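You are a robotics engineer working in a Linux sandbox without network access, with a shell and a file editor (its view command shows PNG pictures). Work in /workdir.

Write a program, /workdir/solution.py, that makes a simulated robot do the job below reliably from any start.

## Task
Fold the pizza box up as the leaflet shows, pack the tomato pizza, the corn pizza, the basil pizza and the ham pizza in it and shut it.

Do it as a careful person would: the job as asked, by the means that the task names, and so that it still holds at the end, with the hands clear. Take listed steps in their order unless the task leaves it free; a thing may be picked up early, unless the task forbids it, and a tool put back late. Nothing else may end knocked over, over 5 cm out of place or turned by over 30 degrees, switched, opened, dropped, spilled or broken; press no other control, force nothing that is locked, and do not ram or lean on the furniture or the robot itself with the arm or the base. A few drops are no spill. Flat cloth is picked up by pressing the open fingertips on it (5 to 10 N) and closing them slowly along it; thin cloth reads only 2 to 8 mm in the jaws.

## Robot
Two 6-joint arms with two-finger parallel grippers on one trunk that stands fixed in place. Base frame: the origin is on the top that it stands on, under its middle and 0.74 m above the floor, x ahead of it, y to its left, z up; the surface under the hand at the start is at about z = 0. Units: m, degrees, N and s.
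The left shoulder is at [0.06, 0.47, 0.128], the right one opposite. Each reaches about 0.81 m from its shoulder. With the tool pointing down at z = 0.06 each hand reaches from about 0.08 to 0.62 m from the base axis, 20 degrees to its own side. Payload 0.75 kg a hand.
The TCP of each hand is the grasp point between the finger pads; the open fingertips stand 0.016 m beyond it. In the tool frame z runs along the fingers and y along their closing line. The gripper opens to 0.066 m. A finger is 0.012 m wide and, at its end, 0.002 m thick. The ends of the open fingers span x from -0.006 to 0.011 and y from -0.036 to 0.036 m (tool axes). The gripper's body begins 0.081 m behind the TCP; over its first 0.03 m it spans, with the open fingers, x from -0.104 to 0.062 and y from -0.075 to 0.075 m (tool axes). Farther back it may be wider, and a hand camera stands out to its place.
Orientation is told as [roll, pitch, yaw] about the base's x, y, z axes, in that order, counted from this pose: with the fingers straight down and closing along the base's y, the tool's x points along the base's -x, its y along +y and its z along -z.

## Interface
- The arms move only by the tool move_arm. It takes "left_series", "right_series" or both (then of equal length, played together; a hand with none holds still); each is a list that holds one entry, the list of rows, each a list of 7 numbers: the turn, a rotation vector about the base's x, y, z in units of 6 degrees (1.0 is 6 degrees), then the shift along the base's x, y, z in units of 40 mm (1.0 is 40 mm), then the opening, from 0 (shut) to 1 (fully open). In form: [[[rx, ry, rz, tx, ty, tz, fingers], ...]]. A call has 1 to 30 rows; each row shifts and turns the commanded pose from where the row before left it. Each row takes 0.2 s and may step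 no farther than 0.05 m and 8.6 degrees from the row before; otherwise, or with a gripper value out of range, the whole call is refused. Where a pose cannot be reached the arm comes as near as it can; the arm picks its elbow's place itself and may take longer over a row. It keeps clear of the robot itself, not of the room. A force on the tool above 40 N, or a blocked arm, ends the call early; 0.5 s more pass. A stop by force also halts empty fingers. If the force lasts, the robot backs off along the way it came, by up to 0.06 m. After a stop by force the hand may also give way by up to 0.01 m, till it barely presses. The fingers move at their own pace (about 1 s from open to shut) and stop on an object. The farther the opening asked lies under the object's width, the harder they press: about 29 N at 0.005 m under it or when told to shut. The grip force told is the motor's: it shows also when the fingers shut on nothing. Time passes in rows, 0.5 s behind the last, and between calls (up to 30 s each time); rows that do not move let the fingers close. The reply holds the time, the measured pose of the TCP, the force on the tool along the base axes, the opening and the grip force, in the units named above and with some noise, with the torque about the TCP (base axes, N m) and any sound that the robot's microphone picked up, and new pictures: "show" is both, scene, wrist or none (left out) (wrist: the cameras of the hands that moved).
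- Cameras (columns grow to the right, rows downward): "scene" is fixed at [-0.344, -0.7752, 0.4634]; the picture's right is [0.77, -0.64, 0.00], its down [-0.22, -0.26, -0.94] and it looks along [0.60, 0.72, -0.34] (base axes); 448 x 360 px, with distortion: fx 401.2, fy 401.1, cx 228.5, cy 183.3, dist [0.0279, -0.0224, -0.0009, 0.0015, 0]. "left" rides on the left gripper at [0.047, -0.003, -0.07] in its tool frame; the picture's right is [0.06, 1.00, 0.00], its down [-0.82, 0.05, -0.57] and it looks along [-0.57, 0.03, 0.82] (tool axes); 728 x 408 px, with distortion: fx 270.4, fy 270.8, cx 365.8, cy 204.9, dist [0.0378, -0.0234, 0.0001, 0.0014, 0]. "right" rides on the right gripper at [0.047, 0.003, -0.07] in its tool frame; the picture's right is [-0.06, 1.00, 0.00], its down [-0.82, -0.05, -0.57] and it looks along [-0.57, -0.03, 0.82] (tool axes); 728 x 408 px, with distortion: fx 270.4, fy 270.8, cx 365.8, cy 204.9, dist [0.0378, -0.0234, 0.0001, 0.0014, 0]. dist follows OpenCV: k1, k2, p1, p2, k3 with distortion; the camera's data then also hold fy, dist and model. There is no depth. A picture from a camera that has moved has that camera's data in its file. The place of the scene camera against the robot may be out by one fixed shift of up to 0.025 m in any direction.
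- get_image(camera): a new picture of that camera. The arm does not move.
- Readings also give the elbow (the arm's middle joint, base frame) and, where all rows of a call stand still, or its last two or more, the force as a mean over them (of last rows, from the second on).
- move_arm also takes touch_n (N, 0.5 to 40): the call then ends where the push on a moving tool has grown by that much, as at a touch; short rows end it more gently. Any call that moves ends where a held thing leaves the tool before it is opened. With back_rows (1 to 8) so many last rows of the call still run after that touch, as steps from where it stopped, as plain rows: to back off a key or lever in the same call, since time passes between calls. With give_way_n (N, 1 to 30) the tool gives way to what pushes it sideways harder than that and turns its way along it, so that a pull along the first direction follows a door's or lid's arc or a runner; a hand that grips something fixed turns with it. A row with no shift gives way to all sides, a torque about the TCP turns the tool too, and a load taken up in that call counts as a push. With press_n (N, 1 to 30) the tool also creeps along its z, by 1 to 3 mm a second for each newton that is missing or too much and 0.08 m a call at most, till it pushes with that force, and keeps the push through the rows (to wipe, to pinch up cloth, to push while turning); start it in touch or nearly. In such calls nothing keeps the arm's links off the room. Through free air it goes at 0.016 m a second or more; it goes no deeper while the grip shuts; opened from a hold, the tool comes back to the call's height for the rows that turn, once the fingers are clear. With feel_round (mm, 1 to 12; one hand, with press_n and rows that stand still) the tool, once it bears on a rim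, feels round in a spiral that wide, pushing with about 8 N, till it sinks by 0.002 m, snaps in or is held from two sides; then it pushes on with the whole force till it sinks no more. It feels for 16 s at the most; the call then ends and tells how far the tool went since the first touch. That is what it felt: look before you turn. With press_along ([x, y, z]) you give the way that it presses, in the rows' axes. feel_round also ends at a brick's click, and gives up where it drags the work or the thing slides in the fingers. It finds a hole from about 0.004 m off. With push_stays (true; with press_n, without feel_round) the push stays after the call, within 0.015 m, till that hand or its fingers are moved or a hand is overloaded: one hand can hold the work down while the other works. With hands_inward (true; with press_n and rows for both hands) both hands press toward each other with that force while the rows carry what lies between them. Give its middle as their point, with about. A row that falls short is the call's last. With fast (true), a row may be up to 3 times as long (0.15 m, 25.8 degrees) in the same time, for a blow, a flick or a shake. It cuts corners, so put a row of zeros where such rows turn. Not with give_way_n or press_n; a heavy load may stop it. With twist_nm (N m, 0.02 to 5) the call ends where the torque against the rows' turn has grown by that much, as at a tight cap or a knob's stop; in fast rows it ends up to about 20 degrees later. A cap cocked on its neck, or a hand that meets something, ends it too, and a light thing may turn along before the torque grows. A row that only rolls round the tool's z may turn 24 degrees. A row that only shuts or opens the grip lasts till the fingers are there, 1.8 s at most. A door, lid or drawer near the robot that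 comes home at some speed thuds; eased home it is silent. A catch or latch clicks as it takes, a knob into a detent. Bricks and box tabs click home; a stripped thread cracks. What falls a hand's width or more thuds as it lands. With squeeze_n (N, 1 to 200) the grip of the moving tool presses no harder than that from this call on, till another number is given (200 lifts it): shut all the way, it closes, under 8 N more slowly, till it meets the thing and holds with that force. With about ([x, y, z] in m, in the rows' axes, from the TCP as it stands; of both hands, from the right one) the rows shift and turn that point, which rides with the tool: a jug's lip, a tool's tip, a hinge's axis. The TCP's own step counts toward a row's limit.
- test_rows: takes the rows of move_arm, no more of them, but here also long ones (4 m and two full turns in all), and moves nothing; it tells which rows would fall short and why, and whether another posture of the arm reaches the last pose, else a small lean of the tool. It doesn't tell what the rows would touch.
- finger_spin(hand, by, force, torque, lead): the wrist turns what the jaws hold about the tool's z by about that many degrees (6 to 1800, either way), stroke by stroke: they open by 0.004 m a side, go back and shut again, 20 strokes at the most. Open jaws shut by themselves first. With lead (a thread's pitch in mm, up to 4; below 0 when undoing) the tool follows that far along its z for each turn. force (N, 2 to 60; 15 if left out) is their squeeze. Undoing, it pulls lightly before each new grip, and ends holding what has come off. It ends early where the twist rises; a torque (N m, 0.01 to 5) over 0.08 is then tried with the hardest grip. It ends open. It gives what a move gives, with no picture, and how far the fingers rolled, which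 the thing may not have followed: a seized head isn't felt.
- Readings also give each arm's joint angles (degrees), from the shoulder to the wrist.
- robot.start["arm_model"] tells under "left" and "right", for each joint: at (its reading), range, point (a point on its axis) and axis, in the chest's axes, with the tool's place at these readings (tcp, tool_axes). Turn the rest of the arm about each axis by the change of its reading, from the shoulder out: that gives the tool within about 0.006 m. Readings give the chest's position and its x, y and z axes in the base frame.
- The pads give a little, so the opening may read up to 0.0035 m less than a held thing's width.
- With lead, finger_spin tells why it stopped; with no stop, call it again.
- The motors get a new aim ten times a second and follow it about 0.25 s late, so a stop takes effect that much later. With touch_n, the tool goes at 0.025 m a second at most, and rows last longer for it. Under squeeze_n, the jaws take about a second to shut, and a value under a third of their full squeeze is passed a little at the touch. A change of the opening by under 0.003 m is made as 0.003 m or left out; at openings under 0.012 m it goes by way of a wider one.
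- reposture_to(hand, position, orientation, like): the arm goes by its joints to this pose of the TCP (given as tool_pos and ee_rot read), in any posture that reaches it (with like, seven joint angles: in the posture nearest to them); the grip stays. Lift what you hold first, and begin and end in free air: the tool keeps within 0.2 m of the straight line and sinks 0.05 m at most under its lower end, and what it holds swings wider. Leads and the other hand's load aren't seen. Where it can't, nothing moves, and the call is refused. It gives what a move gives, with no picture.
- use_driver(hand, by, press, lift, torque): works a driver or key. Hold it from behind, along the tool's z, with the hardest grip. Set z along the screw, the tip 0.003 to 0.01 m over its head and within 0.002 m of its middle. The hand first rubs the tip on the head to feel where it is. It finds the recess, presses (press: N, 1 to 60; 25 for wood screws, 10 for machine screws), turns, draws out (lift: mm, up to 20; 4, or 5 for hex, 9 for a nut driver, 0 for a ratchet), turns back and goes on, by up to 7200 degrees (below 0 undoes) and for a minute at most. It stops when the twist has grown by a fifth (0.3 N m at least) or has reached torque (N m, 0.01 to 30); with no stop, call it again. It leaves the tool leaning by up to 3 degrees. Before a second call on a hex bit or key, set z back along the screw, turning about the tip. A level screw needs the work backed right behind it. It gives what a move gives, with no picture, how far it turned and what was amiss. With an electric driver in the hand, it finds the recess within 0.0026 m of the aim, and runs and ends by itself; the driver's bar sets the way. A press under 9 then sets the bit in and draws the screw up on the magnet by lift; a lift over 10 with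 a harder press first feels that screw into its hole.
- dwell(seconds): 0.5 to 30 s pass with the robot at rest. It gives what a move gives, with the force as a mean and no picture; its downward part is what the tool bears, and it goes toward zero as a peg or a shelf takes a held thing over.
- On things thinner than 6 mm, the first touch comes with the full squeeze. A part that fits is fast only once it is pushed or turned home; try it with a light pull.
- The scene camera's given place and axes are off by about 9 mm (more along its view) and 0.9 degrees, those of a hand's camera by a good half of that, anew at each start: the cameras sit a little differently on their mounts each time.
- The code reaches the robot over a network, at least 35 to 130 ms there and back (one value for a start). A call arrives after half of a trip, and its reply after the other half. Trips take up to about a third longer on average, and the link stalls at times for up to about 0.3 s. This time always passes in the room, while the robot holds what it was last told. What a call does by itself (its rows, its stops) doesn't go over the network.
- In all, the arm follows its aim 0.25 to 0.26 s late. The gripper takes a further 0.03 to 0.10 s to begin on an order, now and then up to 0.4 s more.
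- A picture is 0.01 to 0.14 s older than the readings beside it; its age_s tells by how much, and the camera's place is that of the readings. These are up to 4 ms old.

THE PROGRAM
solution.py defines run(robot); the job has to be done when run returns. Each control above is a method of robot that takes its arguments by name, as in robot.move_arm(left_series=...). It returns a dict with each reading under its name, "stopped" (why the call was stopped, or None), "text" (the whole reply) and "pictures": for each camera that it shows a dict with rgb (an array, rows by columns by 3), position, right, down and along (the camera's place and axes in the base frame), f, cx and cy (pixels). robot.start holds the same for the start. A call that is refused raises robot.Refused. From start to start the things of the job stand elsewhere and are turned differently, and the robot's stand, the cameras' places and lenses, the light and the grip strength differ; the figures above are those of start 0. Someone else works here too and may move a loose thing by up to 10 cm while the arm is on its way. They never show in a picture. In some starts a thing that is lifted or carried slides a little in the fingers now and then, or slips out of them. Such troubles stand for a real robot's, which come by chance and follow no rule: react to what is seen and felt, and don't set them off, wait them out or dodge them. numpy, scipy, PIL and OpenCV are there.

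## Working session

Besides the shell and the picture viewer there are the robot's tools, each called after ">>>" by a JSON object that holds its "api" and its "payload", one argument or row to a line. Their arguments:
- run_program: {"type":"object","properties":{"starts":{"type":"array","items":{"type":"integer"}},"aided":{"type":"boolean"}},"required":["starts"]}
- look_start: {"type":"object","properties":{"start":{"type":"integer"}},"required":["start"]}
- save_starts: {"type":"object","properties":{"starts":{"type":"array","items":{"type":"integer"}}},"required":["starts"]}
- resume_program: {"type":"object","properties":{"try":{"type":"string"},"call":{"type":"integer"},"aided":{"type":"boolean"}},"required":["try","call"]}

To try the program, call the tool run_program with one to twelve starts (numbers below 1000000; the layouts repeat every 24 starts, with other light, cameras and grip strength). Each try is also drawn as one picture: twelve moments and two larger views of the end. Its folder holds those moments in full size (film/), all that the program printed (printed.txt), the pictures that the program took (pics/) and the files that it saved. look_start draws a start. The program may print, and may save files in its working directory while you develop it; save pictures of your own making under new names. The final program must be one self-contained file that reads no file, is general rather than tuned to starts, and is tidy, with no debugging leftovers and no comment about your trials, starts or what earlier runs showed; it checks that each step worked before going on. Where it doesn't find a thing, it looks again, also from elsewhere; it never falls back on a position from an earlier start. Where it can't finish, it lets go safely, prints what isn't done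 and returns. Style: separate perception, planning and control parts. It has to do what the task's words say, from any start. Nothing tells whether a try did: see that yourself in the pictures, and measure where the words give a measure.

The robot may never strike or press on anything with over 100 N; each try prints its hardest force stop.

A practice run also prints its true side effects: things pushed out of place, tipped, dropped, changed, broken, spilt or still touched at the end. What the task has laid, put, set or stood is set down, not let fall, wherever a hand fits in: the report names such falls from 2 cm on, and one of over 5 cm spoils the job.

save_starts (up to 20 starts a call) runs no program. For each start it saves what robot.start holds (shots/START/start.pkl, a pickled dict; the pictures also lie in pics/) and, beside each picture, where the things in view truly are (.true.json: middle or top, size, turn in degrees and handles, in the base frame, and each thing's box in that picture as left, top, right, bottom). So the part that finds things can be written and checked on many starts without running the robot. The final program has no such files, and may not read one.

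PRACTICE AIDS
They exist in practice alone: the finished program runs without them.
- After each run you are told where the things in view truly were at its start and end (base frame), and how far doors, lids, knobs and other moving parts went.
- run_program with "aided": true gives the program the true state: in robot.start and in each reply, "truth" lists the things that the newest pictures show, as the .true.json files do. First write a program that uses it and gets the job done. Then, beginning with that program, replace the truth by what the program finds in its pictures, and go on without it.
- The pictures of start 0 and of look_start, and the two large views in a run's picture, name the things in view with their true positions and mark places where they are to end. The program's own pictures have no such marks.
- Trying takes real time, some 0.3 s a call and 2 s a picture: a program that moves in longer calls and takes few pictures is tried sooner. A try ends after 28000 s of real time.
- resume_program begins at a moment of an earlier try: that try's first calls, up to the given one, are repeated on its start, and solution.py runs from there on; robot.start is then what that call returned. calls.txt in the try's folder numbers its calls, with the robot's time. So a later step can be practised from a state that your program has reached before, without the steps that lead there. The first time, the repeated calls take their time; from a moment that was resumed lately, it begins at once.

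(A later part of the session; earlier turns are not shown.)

```bash
cd /workdir && cat src/i_pack.py src/z_run.py src/h_lid.py; cat dev.py
```

```text
# =============================================================== planning: packing

# Each pizza's place in the box, and the side of the hand's camera as it is set down. In this pinwheel
# the fingers always have room beside the pizzas that are already there.
SLOTS = {"tomato": ((-27, 41), (0, -1, 0)), "corn": ((41, 27), (1, 0, 0)),
         "basil": ((27, -40), (0, -1, 0)), "ham": ((-41, -27), (-1, 0, 0))}


class Packer:
    """The front hand takes the pizzas to the box, while the lid hand keeps the box in view."""

    SQUEEZE = 3.5       # N; a pizza keeps a dent from twice that
    BOARD = 12 * MM
    BITE = 11 * MM      # how far the fingertips go below a pizza's top
    OVER = 85 * MM      # height of the fingertips for a close look

    def __init__(self, bench):
        self.bench, self.arms, self.hand = bench, bench.arms, bench.front_hand
        self.seen = {}

    def view_from(self, aim):
        self.arms.travel(self.hand, self.hand.within_reach(aim), self.OVER)
        self.arms.settle(self.hand, 2 * MM, 1)
        return self.bench.world.view(self.hand, self.arms.picture(self.hand.name))

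    def slot(self, name):
        (x, y), camera = SLOTS[name]
        return self.bench.aim((x, y, (Box.CARD + Pizza.HEIGHT - self.BITE) / MM + 1), DOWN, camera, 30)

    def in_box(self, pizza):
        return np.abs(self.bench.local(pizza.middle)[:2]).max() < 85

    def room(self, name, pizza, camera):
        """The least room, up to 10 mm, that the open hand has when it takes a pizza with its camera on this side."""
        closing, gaps = np.cross(UP, camera), [10 * MM]
        for side in (1, -1):
            gaps += [other.gap(pizza.middle + side * 39 * MM * closing) - 6 * MM
                     for kind, other in self.seen.items() if kind != name]
            x, y, _ = self.bench.local(pizza.middle + side * 55 * MM * closing)
            gaps.append((max(abs(x) - 88, abs(y) - 93) * (-1 if self.in_box(pizza) else 1) - 5) * MM)
        gaps.append(np.linalg.norm((pizza.middle - 108 * MM * camera)[:2]) - 90 * MM)
        return min(gaps)

    def over(self, name, pizza):
        """The open hand above a pizza, turned for the most room and otherwise for the least twist of the wrist."""
        choices = []
        for quarter in range(4):
            camera = turn(UP, pizza.heading + 90 * quarter)[:, 0]
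            aim = Aim([*pizza.middle[:2], self.OVER], tool_axes(DOWN, camera), Hand.FULL)
            q = self.hand.model.posture(aim.position, aim.axes)
            if q is not None and abs(q[5]) < np.radians(160):
                choices.append((self.room(name, pizza, camera) - abs(q[5]) * MM, aim))
        if not choices:
            raise Unfinished(f"the {name} pizza is out of reach")
        return max(choices, key=lambda choice: choice[0])[1]

    def survey(self, name):
        """Looks for a pizza over the board, round it and in the box, and notes the others on the way."""
        side = -self.bench.lid_side
        for x, y in ((0.14, 0.29), (0.14, 0.2), (0.19, 0.06), (0.06, 0.3), (0.25, 0.3), (0.14, 0.37), (0.26, 0.17)):
            view = self.view_from(Aim([x, y * side, 0.17], tool_axes([0, 0.15 * side, -1], [0, side, 0]), Hand.FULL))
            found = {kind: find_pizza(view, kind, [x, (y - 0.04) * side], 0.16) for kind in SLOTS}
            self.seen.update({kind: pizza for kind, pizza in found.items() if pizza and kind not in self.seen})
            if name in self.seen:
                return
        raise Unfinished(f"the {name} pizza is not to be seen")

    def find(self, name):
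        """Brings the hand above a pizza, till a look from there shows it right below."""
        for _ in range(6):
            if name not in self.seen:
                self.survey(name)
            aim = self.over(name, self.seen[name])
            pizza = find_pizza(self.view_from(aim), name, self.seen.pop(name).middle, 0.12)
            if pizza:
                self.seen[name] = pizza
                goal = self.over(name, pizza)
                if np.linalg.norm(goal.position - aim.position) < 8 * MM and goal.axes[:, 0] @ aim.axes[:, 0] > cos(8):
                    return pizza
        raise Unfinished(f"the {name} pizza is not to be seen from close by")

    def holds(self):
        return 40 * MM < self.hand.opening < 58 * MM

    def pick(self, name, pizza):
        arms, hand = self.arms, self.hand
        ground = Box.CARD if self.in_box(pizza) else self.BOARD if pizza.middle[2] > 23 * MM else 0
        grip = self.over(name, pizza).shifted((ground + Pizza.HEIGHT - self.BITE - self.OVER) * UP)
        arms.go(hand, grip.shifted((self.BITE + 10 * MM) * UP))
        arms.settle(hand)
        arms.go(hand, grip, grip, step=0.006)
        arms.go(hand, *[grip.but(opening=30 * MM)] * 4, squeeze_n=self.SQUEEZE)
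        return hand.aim

    def put(self, name, from_box):
        """Carries the pizza low to the box and over its wall, and sets it down; gives up if it has slipped out."""
        arms, hand, bench = self.arms, self.hand, self.bench
        at_height = lambda aim, z: aim.shifted((z * MM - aim.position[2]) * UP)
        if self.holds():
            arms.go(hand, at_height(hand.aim, 72 if from_box else 46), step=0.01)
        if self.holds() and not from_box:
            before = self.slot(name).shifted(bench.way((0, -140 - SLOTS[name][0][1], 0)) * MM)
            arms.travel(hand, at_height(before, 46), 46 * MM)
        if self.holds():
            bench.look(bench.lid_hand)
            arms.travel(hand, at_height(self.slot(name), 72), 72 * MM)
            arms.settle(hand)
        if self.holds():
            arms.go(hand, at_height(self.slot(name), 34), step=0.01)
            arms.settle(hand)
            arms.go(hand, self.slot(name), self.slot(name), step=0.005)
            self.seen[name] = Pizza(hand.pose()[0] + self.BITE * UP, np.degrees(bench.world.place[2]))

    def release(self):
        arms, hand = self.arms, self.hand
        hand.aim = hand.aim.but(opening=61 * MM)
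        arms.go(hand, *[hand.aim] * 3)
        arms.go(hand, hand.aim.shifted((self.OVER - hand.aim.position[2]) * UP), step=0.01)

    def is_packed(self, name, pizza):
        turned = (pizza.heading - np.degrees(self.bench.world.place[2]) + 45) % 90 - 45
        return np.abs(self.bench.local(pizza.middle)[:2] - SLOTS[name][0]).max() + 0.5 * abs(turned) < 8

    def pack(self, name):
        for _ in range(5):
            pizza = self.find(name)
            if self.is_packed(name, pizza):
                return
            grip = self.pick(name, pizza)
            try:
                self.put(name, self.in_box(pizza))
            except Unfinished:
                self.arms.travel(self.hand, grip, 72 * MM)      # back to where it lay, so that it is not let fall
            self.release()
        raise Unfinished(f"the {name} pizza does not get to its place")


def pack_pizzas(bench):
    packer = Packer(bench)
    for name in SLOTS:
        packer.pack(name)


# =============================================================== the job

STEPS = (
    ("find the box", Bench.find_box),
    ("fold the side walls", fold_side_walls),
    ("fold the front ears", fold_front_ears),
    ("crease the inner wall", crease_inner_wall),
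    ("roll the front wall over", roll_front_wall),
    ("fold the back ears", fold_back_ears),
    ("crease the lid's flap and wings", crease_lid),
    ("raise the back wall", raise_back_wall),
    ("pack the pizzas", pack_pizzas),
    ("shut the lid", shut_lid),
)


def run(robot):
    bench = Bench(robot)
    for number, (_, step) in enumerate(STEPS):
        for _ in range(3):
            try:
                step(bench)
                break
            except (Unfinished, ValueError, cv2.error) as trouble:
                reason = trouble
                bench.clear_hands()
        else:
            print(f"Stopped, because {reason}. Not done: {', '.join(what for what, _ in STEPS[number:])}.")
            return
    print("The box is folded, holds the four pizzas and is shut.")


# =============================================================== planning: the lid

class Lid:
    """The lid hand pushes the lid from behind; the front hand steadies the box and tucks the flap in."""

    FACE = 20.6         # degrees by which the fingers' pushing face slopes from the tool's axis
    LENGTH = 174.5

    def __init__(self, bench):
        self.bench, self.arms, self.world = bench, bench.arms, bench.world
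        self.hand, self.helper = bench.lid_hand, bench.front_hand

    def lookout(self):
        return self.bench.aim((0, 250, 235), (0, -0.1, -1), (0, 1, 0))

    def on_flap(self, angle, opening, back=0):
        """The fingers on both sides of the flap, with the lid this far off the table."""
        lean, lid = 0.6 * angle, min(angle / 2, 10)
        fingers = np.array([0, sin(lean), -cos(lean)])
        folds = {"back wall": angle - lid, "lid": lid, "lid flap": self.world.angle("lid flap") - angle + lean}
        return self.bench.aim(self.bench.on_panel("lid flap", (0, 334.7, 1.5), folds) - back * fingers,
                              fingers, (1, 0, 0), opening)

    def behind(self, wall, lid, newtons=0):
        """The fingers bear the lid by its corner while it is low, and from the upright on at its middle."""
        angle, folds = wall + lid, {"back wall": wall, "lid": lid}
        tilt, along = np.interp(angle, [40, 65], [30, 45]), np.interp(angle, [72, 98], [155, 85])
        if angle < 90 - tilt + self.FACE:
            face = np.array([0, -sin(tilt - self.FACE), -cos(tilt - self.FACE)])
            place = self.bench.on_panel("lid", (0, 141.5 + self.LENGTH, 0), folds) + face * (self.LENGTH - along)
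            place += [0, 5 * cos(tilt), -5 * sin(tilt)]
        else:
            place = self.bench.on_panel("lid", (0, 141.5 + along, np.interp(angle, [65, 120], [-4.5, 0])), folds)
        aside = np.interp(angle, [25, 60], [55, 0])     # keeps the wrist off its own shoulder
        return self.bench.aim(place + [aside, 0, 0], (0, -sin(tilt), -cos(tilt)), (0, 1, 0), 50, -newtons * UP)

    def guide(self, y, over=0, newtons=0):
        """The front hand's fingers at the front wall's top, as a steep slide for the flap that ends at this y."""
        return self.bench.aim((0, y - 2.7, 54.5 + over), (0, sin(35), -cos(35)), (0, -1, 0), 50, -newtons * UP)

    def lift(self):
        arms, hand = self.arms, self.hand
        self.bench.travel(hand, self.on_flap(0, 40, 30), 0.15)
        arms.go(hand, self.on_flap(0, 40), step=0.01)
        arms.settle(hand)
        arms.go(hand, self.on_flap(0, 0), self.on_flap(0, 0), squeeze_n=20)
        if self.bench.holds_card(hand):
            arms.go(hand, *[self.on_flap(angle, 0) for angle in sweep(0, 55, 2.5)])
            arms.dwell(8)
            arms.go(hand, *[self.on_flap(angle, 0) for angle in sweep(55, 25, 3)])
        free = hand.aim.but(opening=40 * MM)
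        arms.go(hand, free, free.shifted(-0.05 * free.axes[:, 2]), step=0.012)

    def push_up(self, last):
        """Stands the back wall up and takes the lid on to this angle."""
        wall, lid = max(8, self.world.angle("back wall") - 4), max(0, self.world.angle("lid"))
        start = self.behind(wall, lid)
        self.bench.travel(self.hand, start.shifted(self.bench.way((0, 20, 10 * (wall + lid > 90))) * MM), 0.23)
        self.arms.go(self.hand, start, step=0.01)
        self.arms.go(self.hand, *[self.behind(angle, lid) for angle in sweep(wall, 90, 3)],
                     *[self.behind(90, angle) for angle in sweep(lid, max(lid, last), 2.5)])

    def let_back(self, now, wall, lid):
        """Follows the lid as it springs back from this angle to its rest."""
        way = [self.behind(90 + (wall - 90) * share, now + (lid - now) * share) for share in sweep(0, 1, 0.06)]
        self.arms.go(self.hand, *way, way[-1].shifted(self.bench.way((0, 25, 10)) * MM))

    def see(self, wall, lid, doubt):
        self.world.loosen(4 * MM, 1.5)
        self.world.expect("back wall", wall, doubt)
        self.world.expect("lid", lid, 5)
        self.bench.inspect(self.hand, self.lookout, 0.23)

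    def steady(self):
        """The front hand presses on the front wall's top."""
        self.bench.travel(self.helper, self.guide(-81, 8))
        self.arms.settle(self.helper)
        self.arms.go(self.helper, self.guide(-81), self.guide(-81, 0, 9), step=0.004)

    def tuck_flap(self):
        """The flap is pushed in by its edge and slides down the fingers, behind the front wall."""
        arms, world, hand, helper = self.arms, self.world, self.hand, self.helper
        arms.go(helper, self.guide(-81), self.guide(-81, 7), self.guide(-81, 7), self.guide(-108, 7))
        for inward in (-79.5, -77.5, -75.5):
            arms.go(hand, self.behind(90, 60), *[self.behind(90, lid) for lid in sweep(60, 68, 2)])
            down = [self.behind(90, lid) for lid in sweep(68, 81, 1)]
            arms.track(helper, self.guide(-108, 3), self.guide(-82, 3))
            world.loosen(4 * MM, 1)
            for name, angle in (("back wall", 88), ("lid", 70), ("lid flap", 96)):
                world.expect(name, angle, 4)
            self.bench.look(helper)
            arms.track(helper, *[self.guide(inward, 3)] * 4, rows=2)
            arms.go(helper, self.guide(inward, 0, 5), step=0.002)
            arms.go(hand, *down)
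            arms.go(helper, self.guide(inward - 1), self.guide(inward - 3, 5), self.guide(-108, 7), step=0.008)
            if hand.miss()[2] < 7.5 * MM:
                break
        arms.go(helper, self.guide(-135, 30))
        return hand.miss()[2] < 7.5 * MM

    def press_home(self):
        arms, hand = self.arms, self.hand
        arms.go(hand, *[self.behind(90, lid) for lid in range(82, 88)], self.behind(90, 90, 7), degrees=1)
        arms.dwell(20)
        arms.go(hand, self.behind(90, 90), self.behind(90, 90).shifted(15 * MM * UP), step=0.002)
        arms.go(hand, hand.aim.shifted(self.bench.way((0, 30, 75)) * MM), step=0.01)

    def stays_shut(self):
        bench, world = self.bench, self.world
        self.arms.dwell(10)
        world.loosen(3 * MM, 1)
        for name, angle, doubt in (("back wall", 88, 1.5), ("lid", 90, 3), ("lid flap", 89, 2)):
            world.expect(name, angle, doubt)
        seen = bench.look_from(self.hand, bench.overview(self.hand, 150, 170), 0.17)
        return seen and world.angle("back wall") + world.angle("lid") > 173


def raise_back_wall(bench):
    lid, world = Lid(bench), bench.world
    bench.inspect(bench.front_hand, lambda: bench.overview(bench.front_hand, 100, 130))
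    bench.hold(bench.front_hand, -30)
    lid.see(0, 0, 1)
    for _ in range(4):
        if world.angle("back wall") < 9:
            lid.lift()
            lid.see(15, 2, 10)
        else:
            lid.push_up(18)
            bench.arms.dwell(8)
            lid.let_back(18, 38, 3)
            lid.see(38, 3, 12)
        if world.angle("back wall") > 28:
            bench.unhold(bench.front_hand)
            return
    raise Unfinished("the back wall does not stay up")


def shut_lid(bench):
    lid, world = Lid(bench), bench.world
    for _ in range(3):
        bench.inspect(bench.lid_hand, lid.lookout, 0.23)
        bench.inspect(bench.front_hand, lambda: bench.overview(bench.front_hand, 130, 130))
        lid.steady()
        lid.push_up(55)
        if lid.tuck_flap():
            lid.press_home()
            if lid.stays_shut():
                bench.park(bench.front_hand)
                bench.park(bench.lid_hand)
                return
        else:
            lid.let_back(81, 48, 50)
        lid.see(48, 56, 8)
    raise Unfinished("the lid does not stay shut")
"""development harness (not part of the solution)"""
import pickle,glob,os,sys,time,traceback
for _f in sorted(glob.glob('/workdir/src/*.py')): exec(compile(open(_f).read(),_f,'exec'))
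np.set_printoptions(suppress=True,linewidth=200,precision=1)
LOG=None; B=None; RB=None; K=[0]; VERB=set(); FAILS=[0]
def log(*a):
    global LOG
    LOG=LOG or open('log.txt','a',buffering=1); print(*a,file=LOG)
class Counting:
    def __init__(s,robot,n=0): s.r=robot; s.n=n; s.start=robot.start; s.Refused=robot.Refused; s.truth={}; s.fresh={}; s.see(robot.start)
    def see(s,r):
        if r.get('pictures'):
            s.fresh={t['name'].replace('pizza box ',''):t for t in r.get('truth') or []}; s.truth.update(s.fresh)
    def __getattr__(s,k):
        def f(**kw):
            r=getattr(s.r,k)(**kw); s.n+=1; s.see(r)
            odd=[l for l in r['text'].split('\n') if not l.startswith(('left_','right_','time','chest','left joints','right joints','taken'))]
            if not r.get('stopped'): odd=[l for l in odd if not l.startswith('stops so far')]
            odd=' | '.join(odd).replace('; the commanded pose is now the measured one','')
            if odd and 'left the tool' not in odd: log('  [call %d]'%s.n,odd[:260])
            return r
        return f
def nm(k):
    a,b=('far','near') if B.lid_side>0 else ('near','far')
    return k.replace('right',a).replace('left',b).replace(' side',' wall').replace('lid wing','wing')
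def short(n): return ''.join(w[0] for w in n.split()) if n not in('lid','far wing','near wing','front wall','back wall') else {'lid':'lid','far wing':'fwg','near wing':'nwg','front wall':'FW','back wall':'BW'}[n]
def tangles(): return {nm(k):round(t['now']) for k,t in RB.fresh.items() if 'now' in t}
def boxerr():
    b=RB.fresh.get('pizza box')
    return '' if not b else f"err {(B.local(np.array(b['centre']))-[0,0,2]).round().astype(int)} {(b['yaw']+90-np.degrees(B.world.state[26])+180)%360-180:.0f}"+(f" TILT {b['tilt']}" if b['tilt'] else '')
def show(pic,name,tag,view=None):
    im=np.ascontiguousarray(pic['rgb'][...,::-1]).copy()
    if view is not None:
        try:
            for p in box_edges(view,B.world.frame(),B.world.angles)[2]: cv2.circle(im,tuple(np.round(p).astype(int)),1,(0,0,255),-1)
        except Exception: pass
    if name!='scene': im=im[::-1,::-1].copy()
    cv2.putText(im,f'{K[0]} {tag}',(5,20),0,.6,(0,255,255),2); cv2.imwrite(f's{K[0]:03d}.jpg',im); K[0]+=1
def who(h): return 'F' if h is B.front_hand else 'L'
def rep(h,tag=''):
    p,R=h.pose(); A=B.world.frame()[1]
    log('   ',tag,who(h),'tip',B.local(p),'miss',h.miss()@A*1000,np.degrees(rotvec(R@h.aim.axes.T))@A,'w',round(h.opening*1000,1),h.grip,'f',h.force@A)
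def snap(h,tag='',only=''):
    name=h if isinstance(h,str) else h.name; pic=B.arms.picture(name); show(pic,name,tag)
    log('   snap',K[0]-1,tag,' '.join(f'{short(n)}={v}' for n,v in tangles().items() if v),boxerr()); return pic
_observe=World.observe
def observe(w,hand,pic,wary=False):
    pickle.dump((w,hand.name,pic,RB.fresh,B.lid_side),open(f'look{K[0]:03d}.pkl','wb')); t=time.time(); r=_observe(w,hand,pic,wary); t=time.time()-t
    show(pic,hand.name,'ok' if r else 'FAIL',w.view(hand,pic)); T=tangles()
    log(f' look {K[0]-1} c{RB.n}',who(hand),'' if r else 'FAIL',(w.state[24:26]*1000).round().astype(int),round(np.degrees(w.state[26]*B.lid_side)-90),boxerr(),
        ' '.join(f"{short(n)}={round(w.angle(n))}"+(f'/{T[n]}' if n in T and abs(T[n]-w.angle(n))>1.5 else '') for n in Box.NAMES if n in T and (abs(T[n])>1 or abs(w.angle(n))>1.5)),f'{t:.1f}s' if t>3 else '')
    FAILS[0]+=not r
    if FAILS[0]>4: raise RuntimeError('too many failed looks')
    return r
World.observe=observe
_fm=fit_mount
def fit_mount(shots):
    m,q=_fm(shots); log(' mount',(m[0]-shots[0][0].position)*1000,np.degrees(rotvec(m[1]@shots[0][0].axes.T)),round(q,2)); return m,q
_sp=search_place
def search_place(view,place,angles,radius,degrees,*a):
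    r=_sp(view,place,angles,radius,degrees,*a)
    if degrees>40: log(' search',r[0]*[1000,1000,57.3],round(r[1],1))
    return r
_touched=World.touched
def touched(w,h,lever,height):
    z=h.pose()[0][2]; _touched(w,h,lever,height); log('    touch dz',round((h.pose()[0][2]-z)*1000,1))
World.touched=touched
def traced(cls,name):
    f=getattr(cls,name)
    def g(s,*a,**k):
        r=f(s,*a,**k)
        if 'stroke' in VERB or name=='close': rep(s.hand,f'{name} d={s.inset:.0f} slip={s.slip():.0f} end={s.last_opening():.0f}')
        return r
    setattr(cls,name,g)
for _n in ('set_down','draw_up','close'): traced(Stroke,_n)
def save(name):
    B.arms.robot=None; pickle.dump((B,RB.n,RB.truth),open(f'ck_{name}.pkl','wb')); B.arms.robot=RB; log('== checkpoint',name,'call',RB.n)
def begin(robot,ck=None):
    global B,RB
    if ck:
        B,n,T=pickle.load(open(glob.glob(f'/workdir/runs/{ck[0]}/ck_{ck[1]}.pkl')[0],'rb')); RB=B.arms.robot=Counting(robot,n); RB.truth={**T,**RB.truth}
    else: RB=Counting(robot); B=Bench(RB)
    return B
def resync():
    T={}
    for c in ('scene','left','right'): B.arms.picture(c); T.update(RB.fresh)
    A={nm(k):t['now'] for k,t in T.items() if 'now' in t}; b=T['pizza box']; odd={n:(round(B.world.angle(n)),round(v)) for n,v in A.items() if abs(B.world.angle(n)-v)>4}
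    for n in odd: B.world.expect(n,A[n],2)
    e=np.array(b['centre'][:2])-B.world.place[:2]; log('resync',odd,e*1000,'unseen',[n for n in Box.NAMES[1:] if n not in A])
    if np.abs(e).max()>.006: B.world.loosen(.006,2,[*b['centre'][:2],(np.radians(b['yaw']+90)+np.pi)%(2*np.pi)-np.pi])
    for h in B.arms.hands.values(): h.read(RB.r.start); h.was_halted=True
def job(robot,ck=None,last=99,then=None,first=None):
    begin(robot,ck); first=first or (int(ck[1])+1 if ck else 0)
    if ck: resync()
    try:
        for k,(what,step) in list(enumerate(STEPS))[first:last+1]:
            log('##',k,what); step(B); save(k)
        if then: then(B)
    except Exception as e: log('!! FAILED',repr(e),'call',RB.n); log([f'{f.name}:{f.lineno}' for f in traceback.extract_tb(e.__traceback__)]); print('FAILED',repr(e))
def watched(cls,names,cam=lambda s:B.lid_hand):
    for name in names:
        def mk(f,name):
            def g(s,*a,**k):
                r=f(s,*a,**k); rep(B.front_hand,name); 
                if name in('seat_tabs','leave'): rep(B.lid_hand,name)
                snap(cam(s),name); return r
            return g
        setattr(cls,name,mk(getattr(cls,name),name))
_fp=find_pizza
def find_pizza(view,name,middle,reach):
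    p=_fp(view,name,middle,reach)
    if reach<.13:
        t=RB.fresh.get(name+' pizza'); im=view.rgb.clip(0,255).astype(np.uint8); pickle.dump((view,name,middle,t),open(f'pz{K[0]:03d}.pkl','wb'))
        if p:
            c=p.middle+np.array([[1,1,0],[1,-1,0],[-1,-1,0],[-1,1,0]])*.028@turn(UP,p.heading).T; cv2.polylines(im,[np.round(view.project(c)).astype(np.int32)],True,(0,255,255),1)
        show({'rgb':im},'h',name)
        log(f' pizza {K[0]-1} c{RB.n}',name,None if p is None else (f"at {B.local(p.middle).round()} score {fit_square(view,*p)[0]:.2f}"+('' if not t else f" err {((p.middle-t['centre']-[0,0,.008])*1000).round()} {(p.heading-t['yaw']+45)%90-45:.0f} tilt {t['tilt']}")))
    return p
_holds=Packer.holds
def holds(s):
    r=_holds(s)
    if not r or 'holds' in VERB: rep(s.hand,f'holds {r}')
    return r
Packer.holds=holds

def full(robot):
    """the real run(), with logs"""
    global STEPS,RB
    RB=Counting(robot); t0=time.time(); init=Bench.__init__
    def note(s,r): global B; init(s,r); B=s
    Bench.__init__=note
    def wrap(k,what,step):
        def f(b):
            FAILS[0]=-8; log('##',k,what,'call',RB.n,'t',round(time.time()-t0))
            try: step(b)
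            except Exception as e: log('!! FAILED',repr(e),'call',RB.n,[f'{f.name}:{f.lineno}' for f in traceback.extract_tb(e.__traceback__)][1:]); raise
            save(k)
        return f
    STEPS=[(w,wrap(k,w,s)) for k,(w,s) in enumerate(STEPS)]
    try: run_job(RB)
    except Exception as e: print('CRASH',repr(e))
    B.arms.robot=RB; log('end call',RB.n,'t',round(time.time()-t0)); snap('scene','end')
run_job=run
```

```bash
cd /workdir && for s in 1 12 5 19 4; do echo == $s; grep -n -i "click" runs/098_start$s/log.txt | cut -c1-220 | head -20; done
```

```text
== 1
72:  [call 315] heard: click, click
== 12
70:  [call 300] heard: click, click
== 5
69:  [call 296] heard: click, click
== 19
73:  [call 309] heard: click, click
== 4
75:  [call 336] heard: click, click
```

```bash
cd /workdir && for s in 1 5 4; do echo == $s; grep -n -A14 -B6 "heard: click" runs/098_start$s/log.txt | cut -c1-230; done; sed -n 305,325p runs/098_start1/calls.txt | cut -c1-200
```

```text
== 1
66- look 32 c272 F  [198 -83] 0 err [ 3 -2 -1] 1 iw=85/83 nw=87 nfe=86/88 nbe=-34 fw=89 ffe=89 fbe=-14/-12 
67- look 33 c281 F  [198 -83] 0 err [ 2 -1 -1] 1 FW=18 iw=85/73 nw=87 nbe=-34 fw=89 ffe=89 fbe=-14/-12 
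68-    stand_up F tip [ 48.7 -65.4  52.1] miss [ 0.7 -0.  -0.9] [0.  0.2 0.2] w 65.5 1.9 f [-0.3 -6.1 -1.1]
69-   snap 34 stand_up ffe=90 iw=73 wt=1 FW=90 fw=84 fbe=-12 nw=87 nbe=-33 nfe=90 err [ 2 -1 -1] 1
70-    roll_over F tip [ 48.5 -87.9  16.3] miss [ 0.5 -0.4  4.3] [-0.1  0.1 -0.2] w 8.5 12.4 f [-0.4 -3.1  8.7]
71-   snap 35 roll_over ffe=90 iw=121 FW=90 wt=59 fw=88 fbe=-12 nw=88 nfe=90 nbe=-33 err [ 3 -1 -1] 1
72:  [call 315] heard: click, click
73- look 36 c339 F  [199 -89] 0 err [ 2 -6  0] 1 FW=66/89 wt=20/88 iw=76/91 nw=87/89 nfe=86/90 nbe=-34 fw=89 ffe=89 fbe=-14/-12 
74- look 37 c342 L FAIL [199 -89] 0 err [ 2 -6  0] 1 wt=20/88 iw=76/91 nw=87/89 nbe=-34 fw=89 ffe=89 fbe=-14/-12 
75- look 38 c344 L  [ 198 -103] 0 err [  3 -20   0] 1 wt=17/88 iw=73/91 nw=87/89 nbe=-34 fw=89 fbe=-14/-12 
76- look 39 c346 L FAIL [ 198 -103] 0 err [  3 -20   0] 1 wt=17/88 nw=87/89 nbe=-34 fw=89 ffe=89 fbe=-14/-12 
77- look 40 c348 L  [ 198 -102] 0 err [  3 -19   0] 1 wt=18/88 nw=87/89 nbe=-34 fw=89 fbe=-14/-12 
78- look 41 c350 L FAIL [ 198 -102] 0 err [  3 -19   0] 1 wt=18/88 iw=73/91 nw=87/89 nbe=-34 fw=89 ffe=89 fbe=-14/-12 
79- look 42 c352 L  [ 198 -101] 0 err [  3 -18   0] 1 wt=18/88 nw=87/89 nbe=-34 fw=89 fbe=-14/-12 
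80- look 43 c354 L  [ 198 -101] 0 err [  3 -18   0] 1 wt=18/88 iw=72/91 BW=38/0 nw=87/89 nbe=-34 nwg=-44/0 fw=89 fbe=-14/-12 fwg=9/0 
81- look 44 c360 L  [199 -87] 0 err [  0 -19   0] 1 wt=18/88 BW=37/0 nw=87/89 nbe=-34 nwg=-45/0 fw=92/89 ffe=89 fbe=-14/-12 fwg=-21/0 
82- look 45 c364 F  [197 -77] 0 err [  2 -10  -1] 1 FW=67/89 wt=21/88 iw=68/91 BW=33/0 nw=87/89 nbe=-34 fw=92/89 ffe=89 fbe=-14/-12 
83-    stand_up F tip [ 50.8 -70.4  51.4] miss [ 2.8 -5.1 -1.6] [ 0.6 -0.3 -0.2] w 66.0 0.6 f [ -3.2 -19.2   8.6]
84-   snap 46 stand_up ffe=91 wt=88 iw=92 FW=90 fw=89 fbe=-12 nbe=-33 nw=89 nfe=91 err [ 3 -9 -1] 0
85-    roll_over F tip [ 50.9 -92.9  15.5] miss [ 2.9 -5.4  3.5] [ 0.5 -0.2  0.3] w 8.5 21.6 f [ -2.4 -16.3   6.1]
86-   snap 47 roll_over ffe=90 iw=95 FW=90 wt=86 fw=89 fbe=-12 nbe=-33 nfe=90 nw=89 err [ 5 -8 -1] 0
== 5
63- look 31 c249 F  [195  84] 0 err [ 6  0 -1] 0 iw=79/76 nw=85 nfe=88 nbe=0/-13 fw=90 ffe=89/91 fbe=-37 
64- look 32 c258 F  [195  84] 0 err [ 6  1 -1] 0 FW=20 iw=78/74 nw=85 nfe=88 nbe=0/-13 fw=90 ffe=89/91 fbe=-37 
65-    stand_up F tip [ 48.5 -65.3  52.1] miss [ 0.5  0.  -0.9] [-0.1  0.   0.1] w 65.9 2.1 f [ 0.4 -4.1 -3.5]
66-   snap 33 stand_up ffe=91 iw=74 wt=1 FW=90 fw=88 nw=85 nbe=-13 nfe=90 fbe=-36 err [ 7  1 -1] 0
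67-    roll_over F tip [ 49.3 -87.2  17.3] miss [1.3 0.3 5.3] [ 0.4 -0.2 -0.2] w 9.0 11.8 f [-0.4 -3.4  4.6]
68-   snap 34 roll_over ffe=90 iw=122 FW=91 wt=57 fw=88 nw=88 nbe=-13 nfe=90 fbe=-36 err [7 2 0] 1
69:  [call 296] heard: click, click
70- look 35 c322 F  [199  91] 0 err [ 3 -6  0] 1 FW=65/89 wt=23/90 iw=79/89 nw=85/90 nfe=88/90 nbe=0/-12 fw=90 ffe=89 fbe=-37 
71- look 36 c325 L  [199  86] 1 err [ 3 -1  0] 0 wt=20/90 nw=85/90 nbe=0/-12 fw=90 ffe=89 fbe=-37 
72- look 37 c329 F  [199  86] 1 err [ 4 -2 -1] 0 FW=68/89 wt=22/90 iw=78/89 nw=85/90 nfe=88/90 nbe=0/-12 fw=90 ffe=89 fbe=-37 
73-    stand_up F tip [ 47.6 -68.1  51.8] miss [-0.4 -2.8 -1.2] [-0.5  0.4 -0. ] w 65.9 0.0 f [ -4.5 -14.4   6.8]
74-   snap 38 stand_up ffe=90 wt=90 iw=89 FW=90 fw=90 nbe=-12 nw=90 fbe=-36 nfe=90 err [ 4 -2 -1] 0
75-    roll_over F tip [ 47.1 -90.5  16.5] miss [-0.9 -3.   4.5] [-0.4  0.2  0.1] w 8.6 20.3 f [ -2.8 -11.    7.4]
76-   snap 39 roll_over ffe=90 iw=92 FW=90 wt=88 fw=90 nbe=-12 nw=89 nfe=90 fbe=-36 err [ 5 -2 -1] 0
77- look 40 c381 F  [198  96] 2 err [ 3 -4  0] 1 FW=66/90 wt=23/94 iw=79/86 nw=85/90 nfe=88/90 nbe=0/-12 fw=90 ffe=89 fbe=-37 
78- look 41 c384 L  [197  93] 2 err [ 4 -1  0] 1 wt=20/94 nw=85/90 nbe=0/-12 fw=90 ffe=89 fbe=-37 
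79- look 42 c390 L  [195 106] 0 err [  1 -22   0] 0 wt=19/94 nw=85/90 nbe=0/-12 fw=93/90 ffe=89 fbe=-37 
80- look 43 c396 L  [194  63] 0 err [2 0 0] -0 wt=20/94 nw=85/90 nbe=0/-12 fw=91 ffe=89 fbe=-37 
81- look 44 c402 L  [195  84] 0 err [1 1 0] -0 wt=19/94 nw=85/90 nbe=0/-12 fw=92/90 ffe=89 fbe=-37 
82- look 45 c406 F  [194  85] 0 err [ 3 -2 -1] -0 FW=68/90 wt=23/94 iw=78/86 nw=85/90 nfe=88/90 nbe=0/-12 fw=91 ffe=89 fbe=-37 
83-    stand_up F tip [ 48.3 -68.   52.3] miss [ 0.3 -2.7 -0.7] [-0.3  0.3 -0.1] w 65.9 0.3 f [ -2.7 -11.4   4.9]
== 4
69- look 35 c293 F  [193  86] 0 err [ 0  2 -1] -0 iw=85 nw=86 nfe=86/90 nbe=-39/-37 fw=90 ffe=89/91 fbe=-36 
70- look 36 c302 F  [193  86] 0 err [ 0  2 -1] -0 FW=20 iw=83/76 nw=86 nfe=86/90 nbe=-39/-37 fw=90 fbe=-36 
71-    stand_up F tip [ 49.2 -65.4  51.9] miss [ 1.2 -0.1 -1. ] [-0.2 -0.2 -0.1] w 65.7 2.3 f [ 0.3 -7.  -1.4]
72-   snap 37 stand_up ffe=91 iw=76 wt=1 FW=90 fw=87 nw=86 nbe=-37 fbe=-36 nfe=90 err [ 0  2 -1] -0
73-    roll_over F tip [ 48.3 -86.8  21.4] miss [0.3 0.7 9.4] [ 0.7 -0.2  0.2] w 11.4 10.9 f [-2.3 -7.8  8.9]
74-   snap 38 roll_over ffe=90 iw=123 FW=90 wt=51 fw=88 nw=88 nfe=90 nbe=-37 fbe=-36 err [ 1  2 -1] -0
75:  [call 336] heard: click, click
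76- look 39 c360 F  [196  90] 0 err [-1  1  0] 0 FW=85/89 wt=20/92 iw=76/87 nw=86/90 nfe=86/90 nbe=-39/-37 fw=90 ffe=89 fbe=-36 
77-== checkpoint 4 call 361
78-## 5 fold the back ears call 361 t 1442
79- look 40 c363 L  [197  90] 0 err [-2  1  0] 0 wt=90/92 iw=90/87 nw=90 nfe=90 nbe=-39/-37 fw=90 fbe=-36 
80- look 41 c369 L  [193  26] 0 err [-1  1  0] -0 wt=90/92 iw=90/87 nw=90 nfe=90 nbe=-39/-37 fw=90 fbe=-36 
81- look 42 c371 F  [193  25] 0 err [-1  2  0] -0 FW=88 wt=90/92 iw=90/87 nw=90 nfe=90 nbe=-39/-37 fw=89 ffe=90 
82- look 43 c375 L  [192  25] 0 err [0 4 0] -0 FW=88 wt=90/92 iw=90/87 nw=90 nfe=90 fw=89 ffe=90 fbe=-36 
83- look 44 c384 L  [193  26] 0 err [-1  3  0] -0 FW=88 wt=90/92 iw=90/87 nw=90 nfe=90 nbe=-39/-37 fw=89 ffe=90 fbe=90 
84- look 45 c393 L  [193  26] 0 err [-1  3  0] -0 FW=88 wt=90/92 iw=90/87 nw=90 nfe=90 nbe=90 fw=89 ffe=90 fbe=90 
85-== checkpoint 5 call 396
86-## 6 crease the lid's flap and wings call 396 t 1611
87- look 46 c398 L  [194  25] 0 err [-2  4  0] 0 wt=90/92 nbe=90 fw=89 fbe=90 
88-    touch dz 0.2
89- look 47 c410 L  [197  23] 0 err [-3  5  0] -0 wt=90/92 lf=26/24 nbe=90/88 fw=89 fbe=90/88 
305 747.9 s move_arm
306 749.2 s move_arm
307 749.3 s get_image
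308 752.1 s move_arm
309 754.3 s move_arm
310 755.7 s move_arm
311 756.5 s move_arm
312 757.3 s move_arm
313 758.1 s move_arm
314 760.9 s move_arm
315 763.0 s move_arm
316 764.6 s move_arm
317 766.0 s move_arm
318 767.0 s move_arm
319 768.6 s move_arm
320 770.0 s move_arm
321 771.0 s move_arm
322 772.6 s move_arm
323 774.0 s move_arm
324 775.0 s move_arm
325 776.6 s move_arm
```

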